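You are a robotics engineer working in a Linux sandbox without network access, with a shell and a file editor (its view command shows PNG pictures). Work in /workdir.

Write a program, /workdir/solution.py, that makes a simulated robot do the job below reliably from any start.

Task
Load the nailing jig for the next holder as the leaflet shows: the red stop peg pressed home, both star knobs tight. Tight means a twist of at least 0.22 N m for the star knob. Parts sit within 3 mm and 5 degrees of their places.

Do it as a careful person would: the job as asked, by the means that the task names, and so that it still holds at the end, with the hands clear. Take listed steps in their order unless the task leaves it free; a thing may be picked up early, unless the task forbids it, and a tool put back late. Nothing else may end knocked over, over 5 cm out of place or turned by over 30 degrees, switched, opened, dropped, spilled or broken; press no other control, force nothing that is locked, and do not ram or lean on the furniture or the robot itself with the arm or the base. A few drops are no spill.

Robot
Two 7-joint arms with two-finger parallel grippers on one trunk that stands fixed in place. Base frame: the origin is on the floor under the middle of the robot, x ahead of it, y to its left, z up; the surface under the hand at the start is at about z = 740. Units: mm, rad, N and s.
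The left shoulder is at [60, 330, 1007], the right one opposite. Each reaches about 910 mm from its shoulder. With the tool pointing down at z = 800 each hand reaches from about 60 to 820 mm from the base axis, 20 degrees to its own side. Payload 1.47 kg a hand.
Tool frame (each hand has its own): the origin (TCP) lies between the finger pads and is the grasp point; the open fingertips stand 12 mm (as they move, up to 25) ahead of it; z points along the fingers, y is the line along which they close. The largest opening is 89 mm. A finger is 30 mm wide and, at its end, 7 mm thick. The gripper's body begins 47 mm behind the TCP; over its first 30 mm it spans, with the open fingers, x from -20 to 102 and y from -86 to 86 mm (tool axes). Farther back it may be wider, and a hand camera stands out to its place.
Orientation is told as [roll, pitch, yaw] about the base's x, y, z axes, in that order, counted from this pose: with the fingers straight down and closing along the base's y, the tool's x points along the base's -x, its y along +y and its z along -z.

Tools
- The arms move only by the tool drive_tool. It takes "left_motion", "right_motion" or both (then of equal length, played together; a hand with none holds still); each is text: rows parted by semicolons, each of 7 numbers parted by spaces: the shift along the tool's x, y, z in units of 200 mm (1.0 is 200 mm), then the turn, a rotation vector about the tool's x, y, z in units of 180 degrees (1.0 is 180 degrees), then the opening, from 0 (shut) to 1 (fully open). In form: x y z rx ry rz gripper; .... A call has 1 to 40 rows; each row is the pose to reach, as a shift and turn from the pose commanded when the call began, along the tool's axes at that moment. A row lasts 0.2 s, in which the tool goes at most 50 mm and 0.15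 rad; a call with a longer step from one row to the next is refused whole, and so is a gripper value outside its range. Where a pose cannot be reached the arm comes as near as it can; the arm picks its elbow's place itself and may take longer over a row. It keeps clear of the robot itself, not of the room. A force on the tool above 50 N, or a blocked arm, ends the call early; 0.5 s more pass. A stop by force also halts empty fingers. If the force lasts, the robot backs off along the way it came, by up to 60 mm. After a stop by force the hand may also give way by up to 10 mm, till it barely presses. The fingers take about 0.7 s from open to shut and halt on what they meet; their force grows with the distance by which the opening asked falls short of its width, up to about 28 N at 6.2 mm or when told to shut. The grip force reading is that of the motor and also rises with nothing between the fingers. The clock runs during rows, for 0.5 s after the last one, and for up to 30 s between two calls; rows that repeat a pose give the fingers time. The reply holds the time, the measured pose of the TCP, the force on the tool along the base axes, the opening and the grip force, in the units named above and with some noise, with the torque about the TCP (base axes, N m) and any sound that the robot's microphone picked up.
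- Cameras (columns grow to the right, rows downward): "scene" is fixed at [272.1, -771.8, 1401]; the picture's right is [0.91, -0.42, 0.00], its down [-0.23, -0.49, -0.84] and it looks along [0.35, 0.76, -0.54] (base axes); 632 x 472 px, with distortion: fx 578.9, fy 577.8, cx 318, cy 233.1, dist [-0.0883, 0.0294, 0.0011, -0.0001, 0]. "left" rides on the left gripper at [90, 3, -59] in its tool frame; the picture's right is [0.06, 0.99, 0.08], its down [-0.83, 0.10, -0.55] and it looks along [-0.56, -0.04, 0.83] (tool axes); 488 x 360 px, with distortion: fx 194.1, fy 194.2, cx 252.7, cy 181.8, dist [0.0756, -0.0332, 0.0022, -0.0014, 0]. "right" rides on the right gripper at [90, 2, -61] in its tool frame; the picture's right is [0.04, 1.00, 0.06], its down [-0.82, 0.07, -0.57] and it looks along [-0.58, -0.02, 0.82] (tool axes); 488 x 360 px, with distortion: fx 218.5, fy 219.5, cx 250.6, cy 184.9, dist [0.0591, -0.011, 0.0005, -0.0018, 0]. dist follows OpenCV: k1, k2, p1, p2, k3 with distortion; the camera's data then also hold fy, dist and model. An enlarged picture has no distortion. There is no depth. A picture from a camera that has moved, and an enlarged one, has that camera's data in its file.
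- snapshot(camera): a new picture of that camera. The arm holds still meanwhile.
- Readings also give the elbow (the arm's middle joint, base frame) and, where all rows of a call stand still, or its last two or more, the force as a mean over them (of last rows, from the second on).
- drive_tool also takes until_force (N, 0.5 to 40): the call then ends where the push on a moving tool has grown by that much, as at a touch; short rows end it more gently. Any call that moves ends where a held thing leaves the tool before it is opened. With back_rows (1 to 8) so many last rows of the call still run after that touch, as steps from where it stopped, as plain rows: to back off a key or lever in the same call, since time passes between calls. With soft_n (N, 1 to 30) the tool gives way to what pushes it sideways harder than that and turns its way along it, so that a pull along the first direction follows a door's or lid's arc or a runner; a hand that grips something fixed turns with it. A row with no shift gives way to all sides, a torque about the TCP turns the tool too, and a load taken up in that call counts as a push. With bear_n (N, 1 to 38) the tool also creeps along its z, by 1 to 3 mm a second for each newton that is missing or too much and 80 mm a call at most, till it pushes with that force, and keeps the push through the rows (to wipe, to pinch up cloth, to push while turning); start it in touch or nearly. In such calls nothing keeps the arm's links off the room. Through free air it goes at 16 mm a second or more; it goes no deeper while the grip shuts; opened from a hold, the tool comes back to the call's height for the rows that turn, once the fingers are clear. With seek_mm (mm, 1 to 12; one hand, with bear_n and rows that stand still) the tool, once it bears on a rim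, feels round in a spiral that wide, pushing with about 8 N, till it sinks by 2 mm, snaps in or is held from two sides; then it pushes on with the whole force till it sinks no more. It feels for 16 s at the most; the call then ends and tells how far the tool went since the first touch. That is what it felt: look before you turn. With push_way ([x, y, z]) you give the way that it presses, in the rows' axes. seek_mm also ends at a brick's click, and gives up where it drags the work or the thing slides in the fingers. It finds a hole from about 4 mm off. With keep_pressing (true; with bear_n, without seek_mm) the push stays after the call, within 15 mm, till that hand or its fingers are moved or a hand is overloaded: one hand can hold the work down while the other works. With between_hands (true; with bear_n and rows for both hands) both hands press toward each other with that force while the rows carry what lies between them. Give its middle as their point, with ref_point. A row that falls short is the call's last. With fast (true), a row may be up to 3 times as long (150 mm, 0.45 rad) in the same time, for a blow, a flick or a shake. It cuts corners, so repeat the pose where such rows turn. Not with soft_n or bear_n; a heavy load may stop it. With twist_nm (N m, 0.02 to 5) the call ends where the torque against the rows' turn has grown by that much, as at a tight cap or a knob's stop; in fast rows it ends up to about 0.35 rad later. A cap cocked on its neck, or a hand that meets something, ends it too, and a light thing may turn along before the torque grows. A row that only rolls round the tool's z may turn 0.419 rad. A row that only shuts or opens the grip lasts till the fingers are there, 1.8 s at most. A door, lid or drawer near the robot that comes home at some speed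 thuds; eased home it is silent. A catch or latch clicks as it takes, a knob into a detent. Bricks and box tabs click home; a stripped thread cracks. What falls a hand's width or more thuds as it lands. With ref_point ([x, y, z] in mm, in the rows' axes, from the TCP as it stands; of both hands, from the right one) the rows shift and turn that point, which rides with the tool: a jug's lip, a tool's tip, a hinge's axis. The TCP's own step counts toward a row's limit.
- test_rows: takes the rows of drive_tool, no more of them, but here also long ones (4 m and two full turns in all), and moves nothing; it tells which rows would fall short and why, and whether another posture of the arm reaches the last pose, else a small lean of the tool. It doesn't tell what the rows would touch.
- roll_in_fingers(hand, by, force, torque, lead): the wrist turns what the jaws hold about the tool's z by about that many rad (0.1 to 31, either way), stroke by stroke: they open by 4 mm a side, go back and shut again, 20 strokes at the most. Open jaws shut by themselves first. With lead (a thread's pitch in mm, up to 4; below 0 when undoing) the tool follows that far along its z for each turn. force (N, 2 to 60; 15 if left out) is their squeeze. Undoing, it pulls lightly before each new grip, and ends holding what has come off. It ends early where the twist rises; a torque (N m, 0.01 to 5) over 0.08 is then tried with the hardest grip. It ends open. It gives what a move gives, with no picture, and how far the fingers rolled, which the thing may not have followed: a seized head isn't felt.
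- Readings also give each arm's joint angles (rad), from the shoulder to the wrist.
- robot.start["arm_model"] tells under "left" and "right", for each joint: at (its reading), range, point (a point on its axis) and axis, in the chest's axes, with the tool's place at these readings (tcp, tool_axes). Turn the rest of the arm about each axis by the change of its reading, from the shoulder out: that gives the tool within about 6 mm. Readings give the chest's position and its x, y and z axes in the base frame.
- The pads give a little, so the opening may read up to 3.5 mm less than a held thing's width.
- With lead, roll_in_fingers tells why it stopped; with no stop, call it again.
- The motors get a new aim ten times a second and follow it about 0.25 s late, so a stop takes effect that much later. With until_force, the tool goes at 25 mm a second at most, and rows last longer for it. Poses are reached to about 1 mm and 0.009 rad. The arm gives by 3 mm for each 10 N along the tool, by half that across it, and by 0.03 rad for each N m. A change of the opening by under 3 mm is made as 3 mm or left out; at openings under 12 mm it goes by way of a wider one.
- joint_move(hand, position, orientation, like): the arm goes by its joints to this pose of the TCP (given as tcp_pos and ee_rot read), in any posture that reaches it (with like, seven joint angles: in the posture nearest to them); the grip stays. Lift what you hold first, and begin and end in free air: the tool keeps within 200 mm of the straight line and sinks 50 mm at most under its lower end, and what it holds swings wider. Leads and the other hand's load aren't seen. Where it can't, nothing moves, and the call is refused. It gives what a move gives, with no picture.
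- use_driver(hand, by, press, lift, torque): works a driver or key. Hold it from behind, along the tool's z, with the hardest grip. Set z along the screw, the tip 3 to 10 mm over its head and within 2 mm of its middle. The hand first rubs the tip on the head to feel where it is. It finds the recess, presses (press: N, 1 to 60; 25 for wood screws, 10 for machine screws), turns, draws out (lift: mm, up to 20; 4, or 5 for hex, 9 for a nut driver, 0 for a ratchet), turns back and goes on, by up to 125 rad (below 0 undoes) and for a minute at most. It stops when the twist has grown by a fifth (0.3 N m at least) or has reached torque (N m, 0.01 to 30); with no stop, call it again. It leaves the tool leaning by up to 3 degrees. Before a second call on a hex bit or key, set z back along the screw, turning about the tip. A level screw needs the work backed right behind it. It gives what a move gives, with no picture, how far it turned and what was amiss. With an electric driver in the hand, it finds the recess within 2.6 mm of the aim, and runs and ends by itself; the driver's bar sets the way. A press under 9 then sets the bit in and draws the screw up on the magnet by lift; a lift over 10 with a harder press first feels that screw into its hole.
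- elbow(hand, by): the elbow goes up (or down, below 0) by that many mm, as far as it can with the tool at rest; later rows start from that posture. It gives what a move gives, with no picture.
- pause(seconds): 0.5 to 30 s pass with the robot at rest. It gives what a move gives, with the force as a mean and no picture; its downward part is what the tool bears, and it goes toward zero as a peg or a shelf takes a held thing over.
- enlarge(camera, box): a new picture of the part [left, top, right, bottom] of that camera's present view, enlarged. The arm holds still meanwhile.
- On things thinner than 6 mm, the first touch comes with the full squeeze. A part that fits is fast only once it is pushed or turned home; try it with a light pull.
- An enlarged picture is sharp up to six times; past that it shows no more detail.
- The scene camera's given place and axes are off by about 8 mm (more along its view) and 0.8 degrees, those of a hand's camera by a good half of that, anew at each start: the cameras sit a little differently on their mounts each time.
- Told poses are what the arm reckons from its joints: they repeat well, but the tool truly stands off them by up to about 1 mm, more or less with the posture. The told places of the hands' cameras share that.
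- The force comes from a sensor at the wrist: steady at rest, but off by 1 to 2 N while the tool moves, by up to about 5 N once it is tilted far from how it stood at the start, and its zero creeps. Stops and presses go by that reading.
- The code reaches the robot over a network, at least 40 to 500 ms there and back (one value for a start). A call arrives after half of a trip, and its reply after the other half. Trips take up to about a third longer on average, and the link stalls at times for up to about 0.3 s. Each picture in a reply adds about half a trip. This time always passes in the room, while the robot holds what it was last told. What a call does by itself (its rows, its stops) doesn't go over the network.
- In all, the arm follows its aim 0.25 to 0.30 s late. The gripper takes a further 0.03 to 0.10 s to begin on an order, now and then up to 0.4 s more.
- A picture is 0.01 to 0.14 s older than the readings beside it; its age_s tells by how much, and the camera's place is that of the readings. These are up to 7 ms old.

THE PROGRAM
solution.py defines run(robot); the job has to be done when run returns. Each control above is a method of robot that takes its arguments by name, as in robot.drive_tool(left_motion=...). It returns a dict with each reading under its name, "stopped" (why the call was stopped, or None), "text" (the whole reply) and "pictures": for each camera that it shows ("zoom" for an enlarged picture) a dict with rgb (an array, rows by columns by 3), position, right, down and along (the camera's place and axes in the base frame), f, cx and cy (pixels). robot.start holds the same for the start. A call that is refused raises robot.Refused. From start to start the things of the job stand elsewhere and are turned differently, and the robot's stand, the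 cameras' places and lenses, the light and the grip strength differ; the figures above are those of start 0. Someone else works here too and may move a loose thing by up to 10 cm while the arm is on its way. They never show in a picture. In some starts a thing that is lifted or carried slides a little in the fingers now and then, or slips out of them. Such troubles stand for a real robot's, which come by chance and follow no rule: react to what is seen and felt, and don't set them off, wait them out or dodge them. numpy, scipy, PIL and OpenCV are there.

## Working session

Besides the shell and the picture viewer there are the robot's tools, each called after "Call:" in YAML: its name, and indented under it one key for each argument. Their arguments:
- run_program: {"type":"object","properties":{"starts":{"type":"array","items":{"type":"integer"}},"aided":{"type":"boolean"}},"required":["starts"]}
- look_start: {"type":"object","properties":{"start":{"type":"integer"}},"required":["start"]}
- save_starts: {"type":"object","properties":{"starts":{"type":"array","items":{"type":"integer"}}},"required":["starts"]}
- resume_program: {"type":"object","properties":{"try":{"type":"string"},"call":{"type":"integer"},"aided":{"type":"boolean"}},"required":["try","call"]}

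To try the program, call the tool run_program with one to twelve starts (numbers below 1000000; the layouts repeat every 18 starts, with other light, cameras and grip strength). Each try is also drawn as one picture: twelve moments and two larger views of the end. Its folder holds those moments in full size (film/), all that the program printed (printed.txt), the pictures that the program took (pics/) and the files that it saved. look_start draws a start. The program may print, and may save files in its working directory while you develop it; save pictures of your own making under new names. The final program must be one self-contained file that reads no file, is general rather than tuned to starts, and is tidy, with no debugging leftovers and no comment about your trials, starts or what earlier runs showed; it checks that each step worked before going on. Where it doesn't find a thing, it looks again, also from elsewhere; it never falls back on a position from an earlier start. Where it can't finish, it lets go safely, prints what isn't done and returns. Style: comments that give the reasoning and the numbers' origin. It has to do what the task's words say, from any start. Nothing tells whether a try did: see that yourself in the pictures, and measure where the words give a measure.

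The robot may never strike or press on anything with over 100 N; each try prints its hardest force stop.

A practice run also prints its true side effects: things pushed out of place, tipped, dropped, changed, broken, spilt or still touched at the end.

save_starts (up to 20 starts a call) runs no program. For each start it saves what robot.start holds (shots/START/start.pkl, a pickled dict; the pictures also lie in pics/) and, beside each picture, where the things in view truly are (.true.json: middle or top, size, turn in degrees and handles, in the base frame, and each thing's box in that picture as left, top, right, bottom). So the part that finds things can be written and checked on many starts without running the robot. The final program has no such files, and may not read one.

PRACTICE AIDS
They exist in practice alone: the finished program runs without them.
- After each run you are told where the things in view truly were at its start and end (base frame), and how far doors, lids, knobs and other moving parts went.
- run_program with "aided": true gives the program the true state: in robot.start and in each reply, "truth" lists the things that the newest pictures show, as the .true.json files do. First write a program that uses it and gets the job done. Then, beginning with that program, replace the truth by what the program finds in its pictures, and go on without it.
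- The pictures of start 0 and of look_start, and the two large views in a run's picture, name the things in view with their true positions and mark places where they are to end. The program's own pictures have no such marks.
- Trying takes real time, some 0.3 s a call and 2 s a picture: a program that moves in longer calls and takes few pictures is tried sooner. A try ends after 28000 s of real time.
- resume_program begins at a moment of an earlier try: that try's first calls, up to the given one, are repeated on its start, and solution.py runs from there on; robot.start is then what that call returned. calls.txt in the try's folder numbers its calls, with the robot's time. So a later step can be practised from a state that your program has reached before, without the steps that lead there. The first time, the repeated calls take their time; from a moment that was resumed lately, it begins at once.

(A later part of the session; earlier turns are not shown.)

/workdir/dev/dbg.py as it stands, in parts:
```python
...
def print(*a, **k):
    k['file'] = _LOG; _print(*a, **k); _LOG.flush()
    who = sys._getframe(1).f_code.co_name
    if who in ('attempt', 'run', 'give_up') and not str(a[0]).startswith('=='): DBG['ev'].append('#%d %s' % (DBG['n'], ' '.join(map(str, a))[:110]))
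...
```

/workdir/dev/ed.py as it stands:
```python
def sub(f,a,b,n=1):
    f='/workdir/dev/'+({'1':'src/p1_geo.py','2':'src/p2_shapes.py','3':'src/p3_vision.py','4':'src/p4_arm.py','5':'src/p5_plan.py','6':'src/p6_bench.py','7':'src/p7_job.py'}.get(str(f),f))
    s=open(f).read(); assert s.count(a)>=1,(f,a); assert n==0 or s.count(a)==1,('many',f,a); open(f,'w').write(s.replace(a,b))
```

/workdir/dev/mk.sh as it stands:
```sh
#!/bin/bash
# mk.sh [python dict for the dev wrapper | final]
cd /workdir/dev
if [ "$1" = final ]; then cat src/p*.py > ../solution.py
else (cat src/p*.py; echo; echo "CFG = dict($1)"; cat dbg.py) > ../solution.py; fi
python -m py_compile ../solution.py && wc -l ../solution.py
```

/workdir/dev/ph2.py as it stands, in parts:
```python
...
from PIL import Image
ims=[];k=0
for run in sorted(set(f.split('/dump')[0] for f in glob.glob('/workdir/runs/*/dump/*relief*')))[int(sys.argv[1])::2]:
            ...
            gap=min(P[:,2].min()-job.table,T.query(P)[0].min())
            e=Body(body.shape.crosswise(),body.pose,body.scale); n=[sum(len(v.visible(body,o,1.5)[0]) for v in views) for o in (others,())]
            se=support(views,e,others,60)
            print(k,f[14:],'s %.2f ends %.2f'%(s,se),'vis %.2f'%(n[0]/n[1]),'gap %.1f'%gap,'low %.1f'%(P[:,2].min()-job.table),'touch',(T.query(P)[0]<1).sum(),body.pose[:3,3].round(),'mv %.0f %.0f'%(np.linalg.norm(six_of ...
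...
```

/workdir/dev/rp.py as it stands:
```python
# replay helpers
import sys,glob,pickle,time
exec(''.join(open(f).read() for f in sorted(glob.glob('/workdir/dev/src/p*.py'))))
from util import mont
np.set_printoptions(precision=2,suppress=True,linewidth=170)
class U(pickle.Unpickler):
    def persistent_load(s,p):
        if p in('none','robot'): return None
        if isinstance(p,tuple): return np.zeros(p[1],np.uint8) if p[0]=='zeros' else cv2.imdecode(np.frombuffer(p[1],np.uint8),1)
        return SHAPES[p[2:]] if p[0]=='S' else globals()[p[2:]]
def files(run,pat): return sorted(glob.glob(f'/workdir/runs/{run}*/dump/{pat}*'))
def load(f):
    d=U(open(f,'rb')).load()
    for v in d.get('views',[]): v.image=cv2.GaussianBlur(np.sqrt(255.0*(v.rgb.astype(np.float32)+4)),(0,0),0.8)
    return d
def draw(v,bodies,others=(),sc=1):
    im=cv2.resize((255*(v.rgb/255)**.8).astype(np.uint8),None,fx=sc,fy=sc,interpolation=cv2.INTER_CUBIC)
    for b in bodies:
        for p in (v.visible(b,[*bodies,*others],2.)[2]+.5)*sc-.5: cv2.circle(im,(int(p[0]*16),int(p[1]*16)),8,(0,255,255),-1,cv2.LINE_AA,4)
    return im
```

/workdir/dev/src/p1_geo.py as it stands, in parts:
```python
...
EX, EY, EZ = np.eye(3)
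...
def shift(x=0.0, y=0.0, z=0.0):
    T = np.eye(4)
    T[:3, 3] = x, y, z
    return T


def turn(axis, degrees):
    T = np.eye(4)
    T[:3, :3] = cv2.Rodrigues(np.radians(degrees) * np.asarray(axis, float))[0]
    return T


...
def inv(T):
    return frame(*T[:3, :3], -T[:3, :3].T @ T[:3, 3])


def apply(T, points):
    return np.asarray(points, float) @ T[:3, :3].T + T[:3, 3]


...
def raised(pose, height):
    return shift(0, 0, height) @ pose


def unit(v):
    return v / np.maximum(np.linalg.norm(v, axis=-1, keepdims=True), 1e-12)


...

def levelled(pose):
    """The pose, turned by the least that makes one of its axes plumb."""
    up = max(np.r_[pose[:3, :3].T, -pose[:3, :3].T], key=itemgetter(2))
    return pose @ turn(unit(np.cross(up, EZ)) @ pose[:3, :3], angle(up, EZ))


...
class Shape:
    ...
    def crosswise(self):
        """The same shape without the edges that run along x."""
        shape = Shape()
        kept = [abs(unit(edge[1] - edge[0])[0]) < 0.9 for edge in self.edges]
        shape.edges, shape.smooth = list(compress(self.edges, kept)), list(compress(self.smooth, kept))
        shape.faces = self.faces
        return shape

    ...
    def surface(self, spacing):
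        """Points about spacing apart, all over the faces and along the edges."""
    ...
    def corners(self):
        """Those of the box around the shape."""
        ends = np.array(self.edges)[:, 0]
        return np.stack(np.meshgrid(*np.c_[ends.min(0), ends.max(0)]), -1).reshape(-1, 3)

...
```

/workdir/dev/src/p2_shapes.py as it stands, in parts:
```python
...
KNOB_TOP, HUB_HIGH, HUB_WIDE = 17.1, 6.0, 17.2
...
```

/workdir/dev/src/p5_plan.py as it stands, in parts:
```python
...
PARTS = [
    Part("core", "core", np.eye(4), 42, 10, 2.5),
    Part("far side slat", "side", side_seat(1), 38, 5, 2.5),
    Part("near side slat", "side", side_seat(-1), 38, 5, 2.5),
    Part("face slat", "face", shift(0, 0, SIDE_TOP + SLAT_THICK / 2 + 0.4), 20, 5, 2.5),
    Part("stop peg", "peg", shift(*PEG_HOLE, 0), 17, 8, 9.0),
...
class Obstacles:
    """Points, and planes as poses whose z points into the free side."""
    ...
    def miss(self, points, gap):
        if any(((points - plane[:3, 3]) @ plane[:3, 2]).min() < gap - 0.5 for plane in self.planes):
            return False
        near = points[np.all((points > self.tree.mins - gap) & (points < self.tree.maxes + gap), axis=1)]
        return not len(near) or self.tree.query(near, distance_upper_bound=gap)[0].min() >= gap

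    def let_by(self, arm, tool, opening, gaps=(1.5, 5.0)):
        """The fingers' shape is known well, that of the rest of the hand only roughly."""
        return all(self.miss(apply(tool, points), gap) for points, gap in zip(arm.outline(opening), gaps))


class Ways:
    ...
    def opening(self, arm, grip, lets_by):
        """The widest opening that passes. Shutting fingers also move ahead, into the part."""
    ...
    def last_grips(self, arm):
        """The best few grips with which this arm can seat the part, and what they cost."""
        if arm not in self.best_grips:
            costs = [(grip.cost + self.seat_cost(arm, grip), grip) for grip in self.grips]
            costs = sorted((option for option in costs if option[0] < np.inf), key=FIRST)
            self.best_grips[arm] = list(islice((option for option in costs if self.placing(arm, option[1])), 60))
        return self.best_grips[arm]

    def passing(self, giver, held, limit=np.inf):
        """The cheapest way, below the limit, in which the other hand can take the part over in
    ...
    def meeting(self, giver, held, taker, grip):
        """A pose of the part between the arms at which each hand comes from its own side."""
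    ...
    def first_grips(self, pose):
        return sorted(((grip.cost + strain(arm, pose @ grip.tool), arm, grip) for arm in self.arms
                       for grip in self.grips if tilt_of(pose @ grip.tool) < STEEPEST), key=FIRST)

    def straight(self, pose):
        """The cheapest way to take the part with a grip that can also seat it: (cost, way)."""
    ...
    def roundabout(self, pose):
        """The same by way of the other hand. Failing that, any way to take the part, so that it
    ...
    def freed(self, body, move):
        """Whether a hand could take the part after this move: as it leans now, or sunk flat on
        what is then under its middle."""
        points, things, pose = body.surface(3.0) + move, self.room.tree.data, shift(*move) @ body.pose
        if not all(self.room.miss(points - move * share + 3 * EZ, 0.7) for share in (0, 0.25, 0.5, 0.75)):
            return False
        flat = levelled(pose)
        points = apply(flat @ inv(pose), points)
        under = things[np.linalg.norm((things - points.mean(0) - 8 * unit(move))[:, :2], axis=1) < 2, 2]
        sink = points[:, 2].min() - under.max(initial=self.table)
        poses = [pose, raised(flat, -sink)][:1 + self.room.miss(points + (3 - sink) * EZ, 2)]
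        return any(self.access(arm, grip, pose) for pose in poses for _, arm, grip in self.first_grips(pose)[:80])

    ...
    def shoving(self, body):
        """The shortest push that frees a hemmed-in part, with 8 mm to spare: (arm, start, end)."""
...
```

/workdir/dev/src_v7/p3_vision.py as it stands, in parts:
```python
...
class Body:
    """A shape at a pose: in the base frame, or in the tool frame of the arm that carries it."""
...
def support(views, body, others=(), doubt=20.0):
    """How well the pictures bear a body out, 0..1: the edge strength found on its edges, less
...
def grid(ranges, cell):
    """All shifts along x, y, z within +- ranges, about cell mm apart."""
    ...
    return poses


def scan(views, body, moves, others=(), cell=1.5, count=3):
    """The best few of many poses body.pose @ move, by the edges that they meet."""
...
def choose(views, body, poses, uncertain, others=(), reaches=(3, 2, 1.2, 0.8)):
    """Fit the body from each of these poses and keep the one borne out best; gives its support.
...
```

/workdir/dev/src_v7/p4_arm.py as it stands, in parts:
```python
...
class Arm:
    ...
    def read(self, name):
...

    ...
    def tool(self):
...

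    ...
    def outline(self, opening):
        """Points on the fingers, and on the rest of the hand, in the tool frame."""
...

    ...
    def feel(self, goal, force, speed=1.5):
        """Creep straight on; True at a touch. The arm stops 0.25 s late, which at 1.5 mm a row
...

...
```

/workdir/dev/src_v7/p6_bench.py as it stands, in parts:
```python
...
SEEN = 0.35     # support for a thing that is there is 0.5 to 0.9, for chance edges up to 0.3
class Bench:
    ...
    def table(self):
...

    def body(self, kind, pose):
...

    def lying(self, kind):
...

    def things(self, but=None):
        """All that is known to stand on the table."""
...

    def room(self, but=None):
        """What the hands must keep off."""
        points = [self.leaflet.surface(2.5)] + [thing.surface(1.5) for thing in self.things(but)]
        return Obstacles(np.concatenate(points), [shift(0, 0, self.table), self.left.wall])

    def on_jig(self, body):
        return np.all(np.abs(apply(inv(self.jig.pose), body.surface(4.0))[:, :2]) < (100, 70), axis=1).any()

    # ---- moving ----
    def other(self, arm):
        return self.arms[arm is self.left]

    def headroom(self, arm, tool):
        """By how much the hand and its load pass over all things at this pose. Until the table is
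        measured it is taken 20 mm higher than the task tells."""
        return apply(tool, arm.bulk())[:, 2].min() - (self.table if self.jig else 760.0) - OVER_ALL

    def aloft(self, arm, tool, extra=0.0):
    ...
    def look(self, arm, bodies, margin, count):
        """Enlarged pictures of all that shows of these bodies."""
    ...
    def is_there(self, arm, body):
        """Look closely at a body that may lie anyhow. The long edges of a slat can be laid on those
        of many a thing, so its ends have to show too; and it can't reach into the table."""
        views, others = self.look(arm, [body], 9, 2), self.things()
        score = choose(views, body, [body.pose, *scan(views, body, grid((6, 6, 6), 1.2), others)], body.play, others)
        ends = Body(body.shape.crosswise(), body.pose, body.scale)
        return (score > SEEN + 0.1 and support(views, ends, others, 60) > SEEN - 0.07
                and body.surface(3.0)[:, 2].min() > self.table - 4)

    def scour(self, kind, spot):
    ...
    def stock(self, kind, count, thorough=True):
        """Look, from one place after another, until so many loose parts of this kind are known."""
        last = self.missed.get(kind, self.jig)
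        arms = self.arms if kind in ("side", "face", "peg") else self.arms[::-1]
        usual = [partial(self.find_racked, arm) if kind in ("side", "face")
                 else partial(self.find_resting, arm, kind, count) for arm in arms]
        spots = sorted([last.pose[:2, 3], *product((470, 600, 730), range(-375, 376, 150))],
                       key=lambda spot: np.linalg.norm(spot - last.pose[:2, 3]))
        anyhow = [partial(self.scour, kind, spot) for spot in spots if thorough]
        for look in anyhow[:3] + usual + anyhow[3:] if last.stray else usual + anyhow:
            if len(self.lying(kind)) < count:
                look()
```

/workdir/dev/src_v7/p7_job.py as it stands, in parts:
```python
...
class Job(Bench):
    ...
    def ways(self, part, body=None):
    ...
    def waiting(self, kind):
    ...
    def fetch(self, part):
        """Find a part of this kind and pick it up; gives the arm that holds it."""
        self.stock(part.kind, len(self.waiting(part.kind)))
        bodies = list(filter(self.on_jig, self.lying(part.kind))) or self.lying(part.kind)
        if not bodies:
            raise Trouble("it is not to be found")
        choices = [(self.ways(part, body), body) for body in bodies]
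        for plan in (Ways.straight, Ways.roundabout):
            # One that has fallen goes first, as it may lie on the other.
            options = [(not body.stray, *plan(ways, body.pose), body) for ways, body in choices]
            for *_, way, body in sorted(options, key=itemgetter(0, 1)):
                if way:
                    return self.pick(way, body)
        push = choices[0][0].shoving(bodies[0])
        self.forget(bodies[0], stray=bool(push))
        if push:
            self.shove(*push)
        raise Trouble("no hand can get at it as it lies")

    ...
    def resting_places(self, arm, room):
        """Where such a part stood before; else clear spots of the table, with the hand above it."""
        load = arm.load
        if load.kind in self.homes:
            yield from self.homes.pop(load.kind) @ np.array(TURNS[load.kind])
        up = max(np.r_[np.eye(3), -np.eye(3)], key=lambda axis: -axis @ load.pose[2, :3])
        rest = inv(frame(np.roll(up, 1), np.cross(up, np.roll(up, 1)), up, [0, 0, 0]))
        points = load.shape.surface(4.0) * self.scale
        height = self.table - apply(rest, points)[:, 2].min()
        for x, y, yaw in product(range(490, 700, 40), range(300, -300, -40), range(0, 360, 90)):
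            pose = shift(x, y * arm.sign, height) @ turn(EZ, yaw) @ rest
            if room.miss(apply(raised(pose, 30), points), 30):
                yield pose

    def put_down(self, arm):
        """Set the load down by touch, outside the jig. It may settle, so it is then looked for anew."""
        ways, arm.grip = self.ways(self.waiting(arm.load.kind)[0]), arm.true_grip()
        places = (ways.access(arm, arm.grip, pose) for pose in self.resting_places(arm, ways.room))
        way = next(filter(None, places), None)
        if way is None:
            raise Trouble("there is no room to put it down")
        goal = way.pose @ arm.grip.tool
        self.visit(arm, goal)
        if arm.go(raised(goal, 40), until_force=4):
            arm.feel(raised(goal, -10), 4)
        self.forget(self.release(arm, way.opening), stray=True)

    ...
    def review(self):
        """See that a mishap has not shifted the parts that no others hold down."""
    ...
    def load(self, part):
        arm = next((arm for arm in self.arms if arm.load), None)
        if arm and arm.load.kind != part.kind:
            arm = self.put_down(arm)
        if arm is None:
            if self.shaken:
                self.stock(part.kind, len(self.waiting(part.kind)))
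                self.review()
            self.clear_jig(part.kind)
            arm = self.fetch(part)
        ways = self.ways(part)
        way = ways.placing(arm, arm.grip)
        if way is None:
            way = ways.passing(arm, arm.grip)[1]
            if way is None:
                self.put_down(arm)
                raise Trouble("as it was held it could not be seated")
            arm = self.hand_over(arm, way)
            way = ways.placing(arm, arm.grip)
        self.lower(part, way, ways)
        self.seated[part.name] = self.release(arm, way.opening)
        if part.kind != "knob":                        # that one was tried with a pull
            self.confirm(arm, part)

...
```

View /workdir/dev/ph1_3.png

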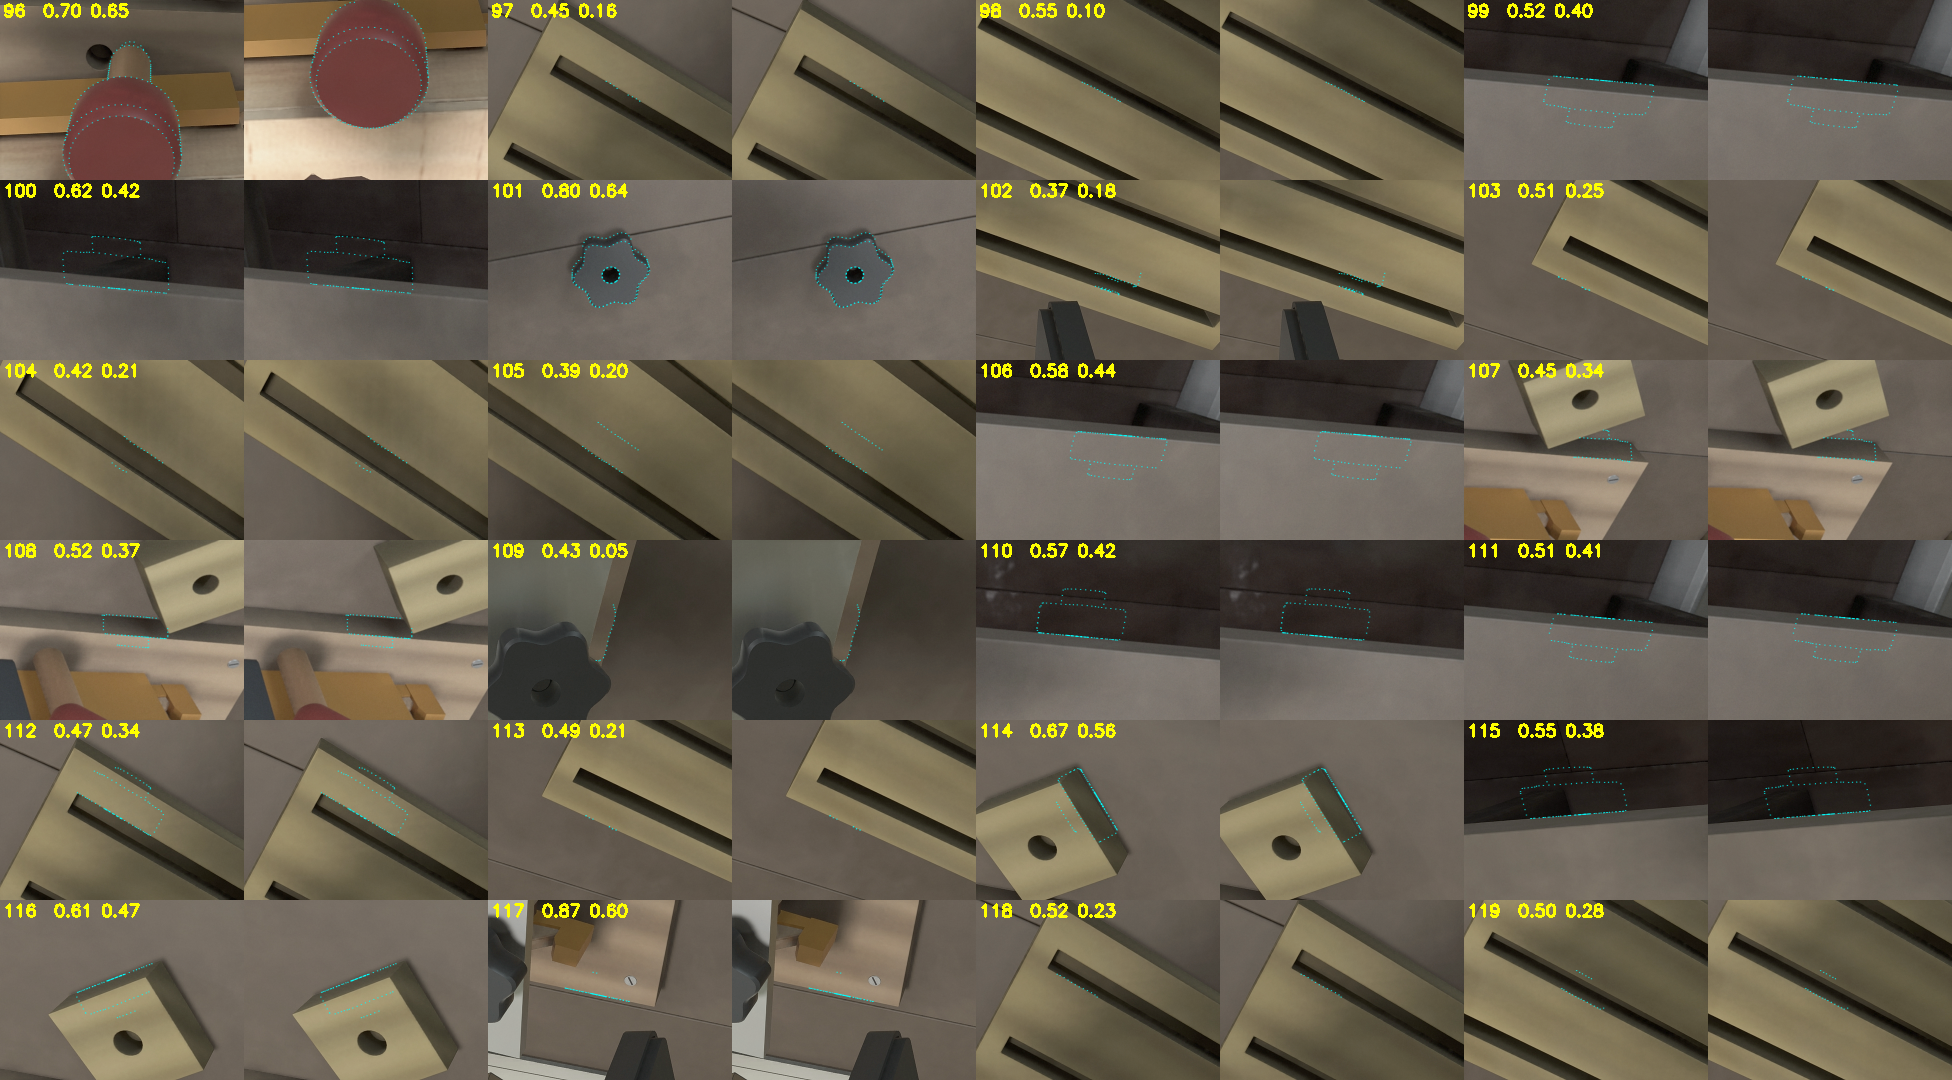

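```bash
cd /workdir/dev; cat > e.py <<'EOF'
from ed import sub
sub(1,'''    def crosswise(self):
        """The same shape without the edges that run along x."""
        shape = Shape()
        kept = [abs(unit(edge[1] - edge[0])[0]) < 0.9 for edge in self.edges]
        shape.edges, shape.smooth = list(compress(self.edges, kept)), list(compress(self.smooth, kept))
        shape.faces = self.faces
        return shape

''','')
sub(1,"from itertools import compress, islice, product","from itertools import islice, product")
sub(3,'''def support(views, body, others=(), doubt=20.0):
    """How well the pictures bear a body out, 0..1: the edge strength found on its edges, less
    what is found beside them, as on any grained surface. A short piece of edge proves little, so
    doubt mm more count as not found."""
    found, count, spacing = 0.0, 0, 1.5
''','''def support(views, body, others=(), crosswise=False):
    """How well the pictures bear a body out, 0..1: the edge strength found on its edges, less
    what is found beside them, as on any grained surface. With crosswise, only edges count that
    run across most of the others. A short piece of edge proves little, so some mm more count as
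    not found."""
    spacing = 1.5
    found, count = 0.0, (60 if crosswise else 20) / spacing
''')
sub(3,'''            found, count = found + np.sum(on - 0.5 * beside), count + len(q)
    return found / (count + doubt / spacing)
''','''            counts = ~(crosswise & (np.abs(along @ np.linalg.eigh(along.T @ along)[1][:, 1]) > 0.9))
            found, count = found + counts @ (on - 0.5 * beside), count + counts.sum()
    return found / count
''')
EOF
python e.py; python - <<'EOF'
s=open('/workdir/dev/ph2.py').read()
s=s.replace("e=Body(body.shape.crosswise(),body.pose,body.scale); ","").replace("se=support(views,e,others,60)","se=support(views,body,others,True); KEEP.append((f,body.pose,[v.slack for v in views],job.table))\n            if se<.22: continue").replace("ims=[];k=0","ims=[];k=0;KEEP=[]")
s+="pickle.dump(KEEP,open('keep%s.pkl'%sys.argv[1],'wb'))\n"
open('/workdir/dev/ph2.py','w').write(s)
EOF
rm ph?_?.png; (OMP_NUM_THREADS=1 python ph2.py 0 > ph_0.txt 2>&1 &) ; OMP_NUM_THREADS=1 timeout 560 python ph2.py 1 > ph_1.txt 2>&1; awk '$6<0.42 || $10>3 || $10<-3' ph_0.txt ph_1.txt | cut -c1-130
```

```text
7 021_start2/dump/137_sight_side.pkl s 0.80 ends 0.27 vis 0.63 gap 0.2 low 2.1 touch 117 [538. 293. 774.] mv 6 2 t1
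8 021_start2/dump/210_sight_side.pkl s 0.64 ends 0.35 vis 1.00 gap 1.6 low 25.1 touch 0 [557. 293. 773.] mv 2 1 t1
9 021_start2/dump/272_sight_side.pkl s 0.79 ends 0.38 vis 1.00 gap 0.8 low 24.0 touch 138 [557. 294. 772.] mv 1 0 t1
12 021_start2/dump/317_sight_side.pkl s 0.79 ends 0.39 vis 1.00 gap 0.9 low 24.1 touch 66 [557. 294. 772.] mv 1 1 t1
29 030_start50/dump/273_sight_side.pkl s 0.80 ends 0.33 vis 0.31 gap 0.1 low 0.6 touch 1733 [570. 325. 780.] mv 12 174 t1
31 030_start50/dump/387_sight_side.pkl s 0.89 ends 0.40 vis 0.63 gap 0.1 low 1.2 touch 117 [569. 316. 777.] mv 17 0 t1
32 030_start50/dump/1183_sight_side.pkl s 0.36 ends 0.29 vis 1.00 gap -3.5 low -3.5 touch 0 [ 513. -447.  777.] mv 31 180 t0
34 030_start55/dump/211_sight_face.pkl s 0.74 ends 0.40 vis 1.00 gap -0.4 low -0.4 touch 0 [ 491. -300.  742.] mv 1 0 t1
38 031_start44/dump/198_is_there_side.pkl s 0.77 ends 0.36 vis 0.72 gap 0.1 low 44.5 touch 318 [676.  15. 817.] mv 1 1 t1
45 031_start49/dump/753_is_there_face.pkl s 0.72 ends 0.34 vis 0.94 gap 0.2 low 99.5 touch 88 [629. -61. 857.] mv 4 2 t1
14 024_start2/dump/287_sight_side.pkl s 0.81 ends 0.39 vis 1.00 gap 0.7 low 23.9 touch 373 [557. 294. 772.] mv 1 1 t1
15 024_start2/dump/308_sight_side.pkl s 0.78 ends 0.35 vis 1.00 gap 0.7 low 23.9 touch 438 [566. 223. 772.] mv 1 0 t1
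17 027_start29/dump/218_sight_face.pkl s 0.48 ends 0.28 vis 0.81 gap 0.2 low 8.4 touch 141 [553. 259. 791.] mv 30 1 t1
21 028_start36/dump/177_sight_side.pkl s 0.83 ends 0.38 vis 0.63 gap 0.2 low 5.9 touch 88 [617. 276. 773.] mv 3 6 t1
22 028_start36/dump/285_sight_face.pkl s 0.62 ends 0.41 vis 1.00 gap 0.3 low 0.3 touch 0 [ 490. -300.  743.] mv 0 1 t1
26 030_start51/dump/134_sight_side.pkl s 0.67 ends 0.28 vis 0.60 gap 0.1 low 0.6 touch 228 [623. -17. 780.] mv 14 177 t1
27 030_start51/dump/250_sight_side.pkl s 0.67 ends 0.26 vis 0.60 gap -1.1 low -1.1 touch 600 [625. -17. 777.] mv 1 16 t1
28 030_start51/dump/518_sight_side.pkl s 0.66 ends 0.28 vis 0.60 gap 0.1 low 0.8 touch 204 [623. -17. 780.] mv 2 20 t1
29 030_start51/dump/544_sight_side.pkl s 0.66 ends 0.23 vis 0.60 gap -1.0 low -1.0 touch 708 [625. -17. 777.] mv 13 14 t1
30 030_start51/dump/759_sight_side.pkl s 0.80 ends 0.40 vis 1.00 gap 0.9 low 0.9 touch 0 [489. 312. 776.] mv 21 1 t1
31 031_start39/dump/153_is_there_side.pkl s 0.72 ends 0.27 vis 1.00 gap 0.8 low 4.3 touch 2 [569.  23. 775.] mv 1 2 t1
32 031_start39/dump/166_is_there_side.pkl s 0.64 ends 0.26 vis 1.00 gap 2.6 low 2.6 touch 0 [569.  24. 775.] mv 1 0 t1
33 031_start39/dump/203_is_there_side.pkl s 0.74 ends 0.39 vis 1.00 gap 0.1 low 0.6 touch 59 [570.  24. 772.] mv 13 1 t1
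34 031_start39/dump/257_is_there_side.pkl s 0.79 ends 0.38 vis 1.00 gap 2.0 low 3.9 touch 0 [567.  23. 775.] mv 16 2 t1
36 031_start39/dump/408_is_there_side.pkl s 0.66 ends 0.31 vis 1.00 gap 2.0 low 2.0 touch 0 [569.  24. 775.] mv 1 1 t1
40 031_start45/dump/274_is_there_face.pkl s 0.64 ends 0.37 vis 0.96 gap 0.1 low 59.6 touch 93 [642. -65. 846.] mv 1 0 t1
41 031_start45/dump/471_is_there_knob.pkl s 0.66 ends 0.38 vis 1.00 gap 0.4 low 3.2 touch 10 [766. 230. 770.] mv 3 1 t2
42 031_start45/dump/581_is_there_knob.pkl s 0.64 ends 0.37 vis 1.00 gap 0.1 low 0.1 touch 18 [767. 231. 768.] mv 1 1 t2
43 031_start45/dump/594_is_there_knob.pkl s 0.75 ends 0.40 vis 0.60 gap -0.7 low -0.7 touch 11 [769. 231. 767.] mv 1 170 t2
44 031_start45/dump/638_is_there_knob.pkl s 0.53 ends 0.28 vis 1.00 gap -1.5 low -1.5 touch 14 [768. 231. 766.] mv 1 130 t2
46 031_start45/dump/732_is_there_knob.pkl s 0.61 ends 0.29 vis 1.00 gap 0.2 low 2.1 touch 13 [766. 230. 770.] mv 1 20 t2
47 031_start45/dump/745_is_there_knob.pkl s 0.74 ends 0.39 vis 0.55 gap -0.9 low -0.9 touch 16 [769. 231. 767.] mv 3 171 t2
48 031_start45/dump/759_is_there_knob.pkl s 0.40 ends 0.29 vis 1.00 gap 2.5 low 6.1 touch 0 [767. 229. 771.] mv 8 170 t2
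49 031_start45/dump/772_is_there_knob.pkl s 0.43 ends 0.23 vis 1.00 gap -2.1 low -2.1 touch 15 [768. 232. 765.] mv 1 1 t2
50 031_start45/dump/787_is_there_knob.pkl s 0.63 ends 0.40 vis 0.99 gap -2.0 low -2.0 touch 19 [769. 233. 766.] mv 5 180 t2
51 031_start45/dump/814_is_there_knob.pkl s 0.45 ends 0.32 vis 1.00 gap -0.7 low -0.7 touch 11 [768. 230. 767.] mv 0 130 t2
52 031_start45/dump/852_is_there_knob.pkl s 0.62 ends 0.41 vis 1.00 gap -0.1 low -0.1 touch 16 [767. 231. 768.] mv 1 2 t2
53 031_start45/dump/865_is_there_knob.pkl s 0.48 ends 0.25 vis 0.41 gap -3.7 low -3.7 touch 42 [751. 238. 751.] mv 24 180 t2
54 031_start51/dump/179_is_there_side.pkl s 0.70 ends 0.22 vis 0.94 gap -2.0 low -2.0 touch 781 [ 691. -333.  750.] mv 7 10 t1
55 031_start51/dump/295_is_there_side.pkl s 0.79 ends 0.46 vis 1.00 gap 5.3 low 5.3 touch 0 [487. 293. 776.] mv 0 0 t1
57 031_start51/dump/616_is_there_knob.pkl s 0.76 ends 0.62 vis 1.00 gap 4.9 low 4.9 touch 0 [650. 137. 752.] mv 0 179 t3
```

```bash
cd /workdir/dev; cat > e.py <<'EOF'
from ed import sub
sub(1,'''def levelled(pose):
    """The pose, turned by the least that makes one of its axes plumb."""
    up = max(np.r_[pose[:3, :3].T, -pose[:3, :3].T], key=itemgetter(2))
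''','''def levelled(pose, upward=EZ):
    """The pose tipped until its z is plumb; the side that now faces upward comes on top."""
    up = np.copysign(1.0, pose[:3, 2] @ upward) * pose[:3, 2]
''')
sub(5,'''as it leans now, or sunk flat on
        what is then under its middle."""''','''as it stands now, or toppled flat
        on what is then under its middle. A peg that lies stays so."""''')
sub(5,"flat = levelled(pose)","flat = pose if body.kind == \"peg\" else levelled(pose, EZ - unit(move) / 2)")
sub(6,'''        """Look closely at a body that may lie anyhow. The long edges of a slat can be laid on those
        of many a thing, so its ends have to show too; and it can't reach into the table."""
        views, others = self.look(arm, [body], 9, 2), self.things()
        score = choose(views, body, [body.pose, *scan(views, body, grid((6, 6, 6), 1.2), others)], body.play, others)
        ends = Body(body.shape.crosswise(), body.pose, body.scale)
        return (score > SEEN + 0.1 and support(views, ends, others, 60) > SEEN - 0.07
                and body.surface(3.0)[:, 2].min() > self.table - 4)
''','''        """Look closely at a body that may lie anyhow. Its long edges fit about as well further along,
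        end for end, or on those of another thing; so its ends have to show too."""
        leeway = np.ptp(body.shape.corners()[:, 0]) / 5
        views, others, poses = self.look(arm, [body], leeway, 2), self.things(), []
        for pose, yaw in product((body.pose, levelled(body.pose)), (0, 180)):
            body.pose = pose @ turn(EZ, yaw)
            poses += [body.pose, *scan(views, body, grid((leeway, 6, 6), 1.2), others, count=2)]
        return (choose(views, body, poses, body.play, others) > SEEN + 0.1
                and support(views, body, others, crosswise=True) > SEEN - 0.07
                and body.surface(3.0)[:, 2].min() > self.table - 4)
''')
sub(7,'''        """Where such a part stood before; else clear spots of the table, with the hand above it."""
''','''        """Where such a part stood before; else clear spots of the table, with the hand above it, first
        those between the arms. The fingertips may reach below it, so it hangs a little clear."""
''')
sub(7,'''        for x, y, yaw in product(range(490, 700, 40), range(300, -300, -40), range(0, 360, 90)):
            pose = shift(x, y * arm.sign, height) @ turn(EZ, yaw) @ rest
            if room.miss(apply(raised(pose, 30), points), 30):
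                yield pose
''','''        for (gap, clear), y, x, yaw in product([(45, 4), (25, 4), (12, 15)], sorted(range(-360, 361, 40), key=abs),
                                               range(470, 720, 40), range(0, 360, 90)):
            pose = shift(x, y, height + clear) @ turn(EZ, yaw) @ rest
            if self.on_table(apply(pose, points)) and room.miss(apply(raised(pose, gap), points), gap):
                yield pose
''')
sub(7,"arm.feel(raised(goal, -10), 4)","arm.feel(raised(goal, -20), 4)")
sub(7,'''                self.stock(part.kind, len(self.waiting(part.kind)))
                self.review()
''','''                self.review()
''')
sub(7,'''            if self.shaken:
''','''            # What has fallen is found first, or it would be taken for the part that it covers.
            if self.shaken and self.stock(part.kind, len(self.waiting(part.kind))):
''')
sub(6,'''            if len(self.lying(kind)) < count:
                look()
''','''            if len(self.lying(kind)) < count:
                look()
        return len(self.lying(kind)) >= count
''')
sub(6,'''    # ---- moving ----
''','''    def on_table(self, points):
        """The table's front edge runs 245 mm before the jig's middle."""
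        return apply(inv(self.jig.pose), points)[:, 1].min() > -220

    # ---- moving ----
''')
EOF
python e.py; grep -n "room.miss(apply(raised" src/p7_job.py; grep -n "DROP\|SUMMARY" ../runs/031_start44/log.txt | cut -c1-900; ls ../runs/031_start44/ck*; W=150 ./lg.sh 031_start44 630 700 | grep -v "go<scour" | head -50
```

```text
187:            if self.on_table(apply(pose, points)) and room.miss(apply(raised(pose, gap), points), gap):
726:== SUMMARY steps 13 #64 SLIP at [ 541. -238.  951.] | #64 Could not seat the core: it has slipped out of the fingers. | DROP side | #131 SLIP at [673.  25. 946.] | #131 Could not seat the far side slat: it has slipped out of the fingers. | DROP side | #285 SLIP at [598.  20. 951.] | #285 Could not seat the near side slat: it has slipped out of the fingers. | #317 Could not seat the near side slat: no hand can get at it as it lies. | #343 Could not seat the near side slat: the fingers met something. | #368 Could not seat the near side slat: the fingers met something. | #580 Could not seat the left knob: it is no longer where it was. | DROP knob | #644 SLIP at [640. -69. 911.] | #644 Could not seat the right knob: it has slipped out of the fingers. | #742 Could not try the right knob again: no hand can get at it. | #744 Could not try the right knob again: no hand can get at it. | #746 
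../runs/031_start44/ck0_2.pkl
../runs/031_start44/ck10_629.pkl
../runs/031_start44/ck10_646.pkl
../runs/031_start44/ck11_717.pkl
../runs/031_start44/ck12_730.pkl
../runs/031_start44/ck13_742.pkl
../runs/031_start44/ck13_744.pkl
../runs/031_start44/ck13_746.pkl
../runs/031_start44/ck13_747.pkl
../runs/031_start44/ck13_748.pkl
../runs/031_start44/ck13_749.pkl
../runs/031_start44/ck13_750.pkl
../runs/031_start44/ck13_751.pkl
../runs/031_start44/ck1_51.pkl
../runs/031_start44/ck1_66.pkl
../runs/031_start44/ck2_110.pkl
../runs/031_start44/ck2_133.pkl
../runs/031_start44/ck3_264.pkl
../runs/031_start44/ck3_287.pkl
../runs/031_start44/ck3_319.pkl
../runs/031_start44/ck3_345.pkl
../runs/031_start44/ck3_370.pkl
../runs/031_start44/ck4_435.pkl
../runs/031_start44/ck5_492.pkl
../runs/031_start44/ck6_523.pkl
../runs/031_start44/ck7_545.pkl
../runs/031_start44/ck8_576.pkl
../runs/031_start44/ck8_582.pkl
../runs/031_start44/ck9_617.pkl
../runs/031_start44/ckE_753.pkl
 #630 t1085 l swing<travel<park<pick [450.1 250.1 1069.7] yaw -45.2 tilt 28.2 F [0. -0.9 0.] op 46.8 
 #631 t1092 r swing<travel<pick<fetch [547.8 -30.2 906.7] yaw 4.7 tilt 0.3 F [0.9 0. -0.2] op 40.4 
 #632 t1093 r open_to<pick<fetch [547.8 -30.2 906.7] yaw 4.7 tilt 0.3 F [0.9 0.1 -0.4] op 57.6 
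 see #633 sight knob 0.76 at [546.3 -30. 748.7] yaw 3.8 moved [-1.51 0.44 -0.11] [-0.05 -0.06 -0.82] 
 #634 t1098 r go<take<pick [545.9 -29.8 812.6] yaw 3.7 tilt 0.4 F [1.1 0.4 -0.1] op 57.6 uf5 
 see #635 sight knob 0.81 at [546. -29.8 748.3] yaw 3.7 moved [-0.27 0.24 -0.33] [-0.02 0.1 -0.04] 
 #636 t1099 r go<take<pick [546.1 -29.7 806.7] yaw 3.7 tilt 0.3 F [1.2 0. -0.4] op 57.6 uf5 
 #637 t1102 r feel<take<pick [545.5 -30. 776.2] yaw 3.7 tilt 0.3 F [1.2 0.3 -0.1] op 57.6 uf5 
 #638 t1104 r open_to<take<pick [545.5 -30. 776.4] yaw 3.7 tilt 0.3 F [1.1 0.2 -0.1] op 33.6 
 #639 t1106 r go<pick<fetch [546.6 -29.8 817.7] yaw 3.7 tilt 0.3 F [1.3 0.2 -0.5] op 33.6 uf35 
 WAY placing ('right', 'cost 0.0', 'w 33.1 op 57.1', 'tips', array([0., 0., 4.]), 'tilt 0 yaw -30') cpu 0.1
 #640 t1108 r go<travel<visit [546.2 -29.6 911.] yaw 3.7 tilt 0.2 F [1.1 0.4 -0.8] op 33.6 
 #641 t1109 r swing<travel<visit<lower [653.4 -62.3 911.5] yaw -30.1 tilt 0.1 F [1.1 0.1 -0.3] op 33.6 
 #642 t1110 r go<_dmeasure<lower [640.3 -68.7 910.8] yaw -30.0 tilt 0.1 F [1.4 0.2 -0.5] op 33.6 
 #643 t1111 r open_to<_dmeasure<lower [640.5 -68.6 911.3] yaw -30.0 tilt 0.1 F [1.5 0.4 -0.3] op 37.6 
 #644 RAISED drive_tool None [640.5 -68.6 911.3] it has slipped out of the fingers
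Could not seat the right knob: it has slipped out of the fingers.
 #645 t1114 l recover<run [450.3 250.1 1069.7] yaw -45.3 tilt 28.2 F [0.1 -0.6 0.1] op 46.8 {'seconds': 1.5} 
 #646 t1117 r go<recover [640.4 -68.3 960.8] yaw -30.0 tilt 0.1 F [1.1 0.3 -0.4] op 0.0 uf10 
== step 10 seat the right knob call #646 cpu 160
 #647 t1118 r swing<travel<visit<scour [626.4 -67.2 958.4] yaw -5.6 tilt 0.2 F [1.4 0.4 -0.4] op 0.0 
 see #658 is_there knob 0.10 at [641.2 -129.5 767.1] yaw -137.3 moved [-0.1 -0.25 -0.84] [-0.57 -0.33 -0.07] 
 #659 t1135 r swing<travel<visit<scour [584.9 -73.6 957.9] yaw -4.9 tilt 0.1 F [0.7 0.5 -0.5] op 0.0 
 #670 t1153 r swing<travel<visit<scour [677.7 -86.3 957.7] yaw -8.9 tilt 0.0 F [1.2 0.2 -0.5] op 0.0 
 #681 t1172 r swing<travel<visit<survey [539.7 -120.3 1060.3] yaw -20.2 tilt 0.2 F [1.2 0.3 -0.4] op 0.0 
 see #683 sight knob 0.10 at [421.3 -448.5 746.4] yaw 91.6 moved [-1.74 -2.31 -1.72] [0.01 0.01 -0.33] 
 see #684 sight knob 0.71 at [544.7 -237.6 746.3] yaw 71.0 moved [-0.44 -3.48 -1.84] [-0.06 -0.02 8.09] 
 see #685 sight knob 0.66 at [544.3 -237. 747.8] yaw 71.4 moved [1.07 -1.51 -0.12] [-0.01 -0. -1.66] 
 #686 t1176 r swing<travel<visit<review [631.9 5.8 947.5] yaw -10.1 tilt 0.2 F [1.2 0.3 -0.3] op 0.0 
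 see #690 examine guide 0.65 at [651.9 5.9 842.1] yaw -90.0 moved [-0.21 0.01 0.03] [0.04 0.04 0.06] 
 EXAMINE #690 nail guide (array([-0.53, -0.77, 0.15]), '0.1')
 WAY straight ('right', 'cost 0.1', 'w 33.1 op 57.1', 'tips', array([0., 0., 4.]), 'tilt 0 yaw -49') cpu 0.2
 #691 t1179 r swing<travel<pick<fetch [544.1 -238.1 907.4] yaw -48.7 tilt 0.4 F [1.2 0.6 -0.3] op 0.0 
 #692 t1180 r open_to<pick<fetch [544.8 -237.2 907.4] yaw -49.1 tilt 0.3 F [1.3 0.2 -0.4] op 57.2 
 see #693 sight knob 0.75 at [544.5 -238.8 744.2] yaw 70.8 moved [-1.17 -0.27 -2.11] [-0.1 0.03 -0.27] 
 #694 t1186 r go<take<pick [544.6 -238.7 807.6] yaw -49.1 tilt 0.2 F [1. 0.2 -0.1] op 57.2 uf5 
 see #695 sight knob 0.71 at [544.6 -238.6 743.5] yaw 70.7 moved [0.18 -0.03 -0.7] [0.05 -0.08 -0.08] 
 #696 t1187 r go<take<pick [544.3 -238.4 801.6] yaw -49.1 tilt 0.2 F [1. 0.4 0.1] op 57.2 uf5 
 #697 t1190 r feel<take<pick [544.3 -238.9 771.8] yaw -49.1 tilt 0.2 F [1.1 0.3 -0.1] op 57.2 uf5 
 #698 t1192 r open_to<take<pick [544.9 -238.6 772.9] yaw -49.3 tilt 0.2 F [1.1 0.2 2.3] op 33.6 
 #699 t1194 r go<pick<fetch [544.3 -238.5 812.5] yaw -49.4 tilt 0.3 F [1. 0.5 -0.8] op 33.6 uf35 
 WAY placing ('right', 'cost 0.1', 'w 33.1 op 57.1', 'tips', array([0., 0., 4.]), 'tilt 0 yaw -30') cpu 0.0
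 #700 t1196 r go<travel<visit [544.6 -238.7 913.] yaw -49.4 tilt 0.3 F [0.6 0.2 -0.7] op 33.6 
```

```bash
cd /workdir/dev; cat > t.py <<'EOF'
exec(open('rp.py').read())
k,n,job=U(open('/workdir/runs/031_start44/ck10_646.pkl','rb')).load()
b=job.body('knob',shift(544,-238,job.table+KNOB_TOP*job.scale)@turn(EZ,10)@turn(EX,180)); job.loose.append(b)
w=job.ways(PARTS[7],b)
t=time.time(); print(w.straight(b.pose),time.time()-t)
c,way=w.roundabout(b.pose); print(c,way and (way.arm.side,way.grip,way.opening),time.time()-t)
c,p=w.passing(way.arm,way.grip); print(c,p and (p.grip,p.opening,p.pose@p.grip.tool,p.pose@way.grip.tool))
b.pose=shift(560,-238,job.table+17.7*job.scale)@turn(EZ,10)@turn(EX,90)
w=job.ways(PARTS[7],b)
print(w.straight(b.pose),w.roundabout(b.pose),w.shoving(b),time.time()-t)
EOF
python t.py
```

```text
(inf, None) 0.009293794631958008
inf ('right', Grip(cost=4.020469391715478, tool=array([[ -0.5 ,   0.87,  -0.  ,   0.  ],
       [ -0.87,  -0.5 ,   0.  ,  -0.  ],
       [  0.  ,   0.  ,   1.  , -21.05],
       [  0.  ,   0.  ,   0.  ,   1.  ]]), width=np.float64(16.060838539607982)), np.float64(40.060838539607985)) 45.4752311706543
inf None
(inf, None) (inf, None) (<__main__.Arm object at 0x7f67bc8aee90>, array([[  -0.64,    0.77,    0.  ,  566.46],
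       [   0.77,    0.64,    0.  , -274.47],
       [   0.  ,    0.  ,   -1.  ,  798.52],
       [   0.  ,    0.  ,    0.  ,    1.  ]]), array([[  -0.64,    0.77,    0.  ,  561.78],
       [   0.77,    0.64,    0.  , -247.88],
       [   0.  ,    0.  ,   -1.  ,  798.52],
       [   0.  ,    0.  ,    0.  ,    1.  ]])) 45.69724130630493
```

```bash
cd /workdir/dev; python - <<'EOF'
from ed import sub
sub(5,"abs(x) / 4 + (up - 4) / 2,","abs(x) / 4 + (up - 4) / 4,")
EOF
python t.py
```

```text
(inf, None) 0.01013493537902832
inf ('right', Grip(cost=4.020469391715478, tool=array([[ -0.5 ,   0.87,  -0.  ,   0.  ],
       [ -0.87,  -0.5 ,   0.  ,  -0.  ],
       [  0.  ,   0.  ,   1.  , -21.05],
       [  0.  ,   0.  ,   0.  ,   1.  ]]), width=np.float64(16.060838539607982)), np.float64(40.060838539607985)) 45.053757667541504
inf None
(inf, None) (inf, None) (<__main__.Arm object at 0x7fdbbccb2e90>, array([[  -0.64,    0.77,    0.  ,  566.46],
       [   0.77,    0.64,    0.  , -274.47],
       [   0.  ,    0.  ,   -1.  ,  798.52],
       [   0.  ,    0.  ,    0.  ,    1.  ]]), array([[  -0.64,    0.77,    0.  ,  561.78],
       [   0.77,    0.64,    0.  , -247.88],
       [   0.  ,    0.  ,   -1.  ,  798.52],
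       [   0.  ,    0.  ,    0.  ,    1.  ]])) 45.27097010612488
```

```bash
cd /workdir/dev; cat > t2.py <<'EOF'
exec(open('rp.py').read())
k,n,job=U(open('/workdir/runs/031_start44/ck10_646.pkl','rb')).load()
b=job.body('knob',shift(544,-238,job.table+KNOB_TOP*job.scale)@turn(EZ,10)@turn(EX,180)); job.loose.append(b)
job.failures=0
for part in (7,6):
  w=job.ways(PARTS[part],b)
  c,arm,held=w.first_grips(b.pose)[0]
  taker=job.left
  L=w.last_grips(taker); print(len(L),job.jig.pose[:3,3],list(job.seated))
  hand = Obstacles(apply(held.tool, np.concatenate(arm.outline(held.width))))
  for cost,grip in L[::6]:
    op=w.opening(taker, grip, lambda tool, opening: hand.let_by(taker, tool, opening, (4, 10)))
    print('%.1f'%cost,grip.tool[:3,3],op, op and w.meeting(arm,held,taker,grip))
EOF
python t2.py
```

```text
0 [652.17   5.53 765.11] ['core', 'far side slat', 'near side slat', 'face slat', 'stop peg', 'nail guide', 'left knob']
0 [652.17   5.53 765.11] ['core', 'far side slat', 'near side slat', 'face slat', 'stop peg', 'nail guide', 'left knob']
```

```bash
cd /workdir/dev; sed -i 's/shift(544,-238,/shift(470,-40,/' t.py; python t.py
```

```text
(inf, None) 0.00856781005859375
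17.056269523996797 ('left', Grip(cost=4.534016072028182, tool=array([[  0.5 ,   0.87,   0.  ,  -0.  ],
       [ -0.87,   0.5 ,   0.  ,  -0.  ],
       [ -0.  ,  -0.  ,   1.  , -21.05],
       [  0.  ,   0.  ,   0.  ,   1.  ]]), width=np.float64(16.060838539607982)), np.float64(40.060838539607985)) 47.20309543609619
12.394912355812401 (Grip(cost=0.005652655455254174, tool=array([[-0.5 ,  0.87,  0.  ,  0.  ],
       [ 0.87,  0.5 ,  0.  ,  0.  ],
       [ 0.  ,  0.  , -1.  , 28.43],
       [ 0.  ,  0.  ,  0.  ,  1.  ]]), width=np.float64(33.14882373000484)), np.float64(57.14882373000484), array([[  1.  ,  -0.  ,  -0.  , 540.  ],
       [  0.  ,   0.03,   1.  , -28.41],
       [ -0.  ,  -1.  ,   0.03, 967.22],
       [  0.  ,   0.  ,   0.  ,   1.  ]]), array([[ -1.  ,   0.  ,  -0.  , 540.  ],
       [  0.  ,   0.03,  -1.  ,  21.04],
       [  0.  ,  -1.  ,  -0.03, 968.95],
       [  0.  ,   0.  ,   0.  ,   1.  ]]))
(inf, None) (inf, None) (<__main__.Arm object at 0x7f7ef82b2e90>, array([[  -0.64,    0.77,    0.  ,  566.46],
       [   0.77,    0.64,    0.  , -274.47],
       [   0.  ,    0.  ,   -1.  ,  798.52],
       [   0.  ,    0.  ,    0.  ,    1.  ]]), array([[  -0.64,    0.77,    0.  ,  561.78],
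       [   0.77,    0.64,    0.  , -247.88],
       [   0.  ,    0.  ,   -1.  ,  798.52],
       [   0.  ,    0.  ,    0.  ,    1.  ]])) 47.48266386985779
```

```bash
cd /workdir/dev; sed -n 640,652p ../runs/031_start44/calls.txt | cut -c1-150; ./mk.sh "resume='/workdir/runs/031_start44/ck10_646.pkl'"
```

```text
640 1112.4 s drive_tool
641 1114.5 s pause
642 1117.2 s drive_tool
643 1118.5 s joint_move
644 1119.3 s drive_tool
645 1119.3 s enlarge
646 1120.4 s drive_tool
647 1120.4 s enlarge
648 1121.7 s drive_tool
649 1121.7 s enlarge
650 1122.9 s drive_tool
651 1123.0 s enlarge
652 1124.2 s drive_tool
2138 ../solution.py
```

Call:
resume_program:
  try: "031_start44"
  call: 642

```text
start 44: the program ran to its end; ended at 1456 s after 351 calls; force stops 0; side effects: jg peg on the floor; picture: runs/032_start44/film.png
truly, at the start (base frame, mm): side slat middle [634.0, 249.0, 778.0], turned -86.0 degrees; side slat middle [592.0, 246.0, 778.0], turned -86.0 degrees; tapered core middle [541.0, -237.0, 775.0], turned -113.0 degrees; face slat middle [677.0, 250.0, 795.0], turned -86.0 degrees; nail guide middle [682.0, -240.0, 761.0], turned -73.0 degrees; stop peg middle [468.0, 134.0, 802.0], turned 147.0 degrees; star knob middle [503.0, -5.0, 756.0], turned -52.0 degrees; star knob middle [547.0, -31.0, 756.0], turned -86.0 degrees; peg block middle [468.0, 134.0, 758.0], turned -126.0 degrees; slat stand middle [634.0, 248.0, 759.0], turned -86.0 degrees
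truly, at the end (base frame, mm): side slat middle [547.0, 12.0, 761.0], turned -82.0 degrees; side slat middle [468.0, 201.0, 766.0], turned -65.0 degrees; tapered core middle [652.0, 5.0, 792.0], turned -90.0 degrees; face slat middle [633.0, 5.0, 823.0], turned -87.0 degrees; nail guide middle [652.0, 5.0, 840.0], turned -90.0 degrees; stop peg middle [989.0, -180.0, 22.0], turned 118.0 degrees; star knob middle [637.0, 198.0, 779.0], turned -7.0 degrees; star knob middle [544.0, -45.0, 757.0], turned -96.0 degrees; peg block middle [468.0, 134.0, 758.0], turned -127.0 degrees; slat stand middle [633.0, 247.0, 759.0], turned -86.0 degrees
steps 9 calls 997 cpu 118 | #714 Could not seat the right knob: the nail guide is not in its seat. | #811 Could not seat the nail guide: the nail guide is not in its seat. | #848 Could not seat the nail guide: the nail guide is not in its seat. | #885 Could not seat the nail guide: the nail guide is not in its seat. | #921 Could not seat the nail guide: the nail guide is not in its seat. | #957 Could not seat the nail guide: the nail guide is not in its seat. | #994 Could not seat the nail guide: the nail guide is not in its seat. | #997 Not done: seat the nail guide; seat the right knob; tighten the right knob; try the left knob again; try the r
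```

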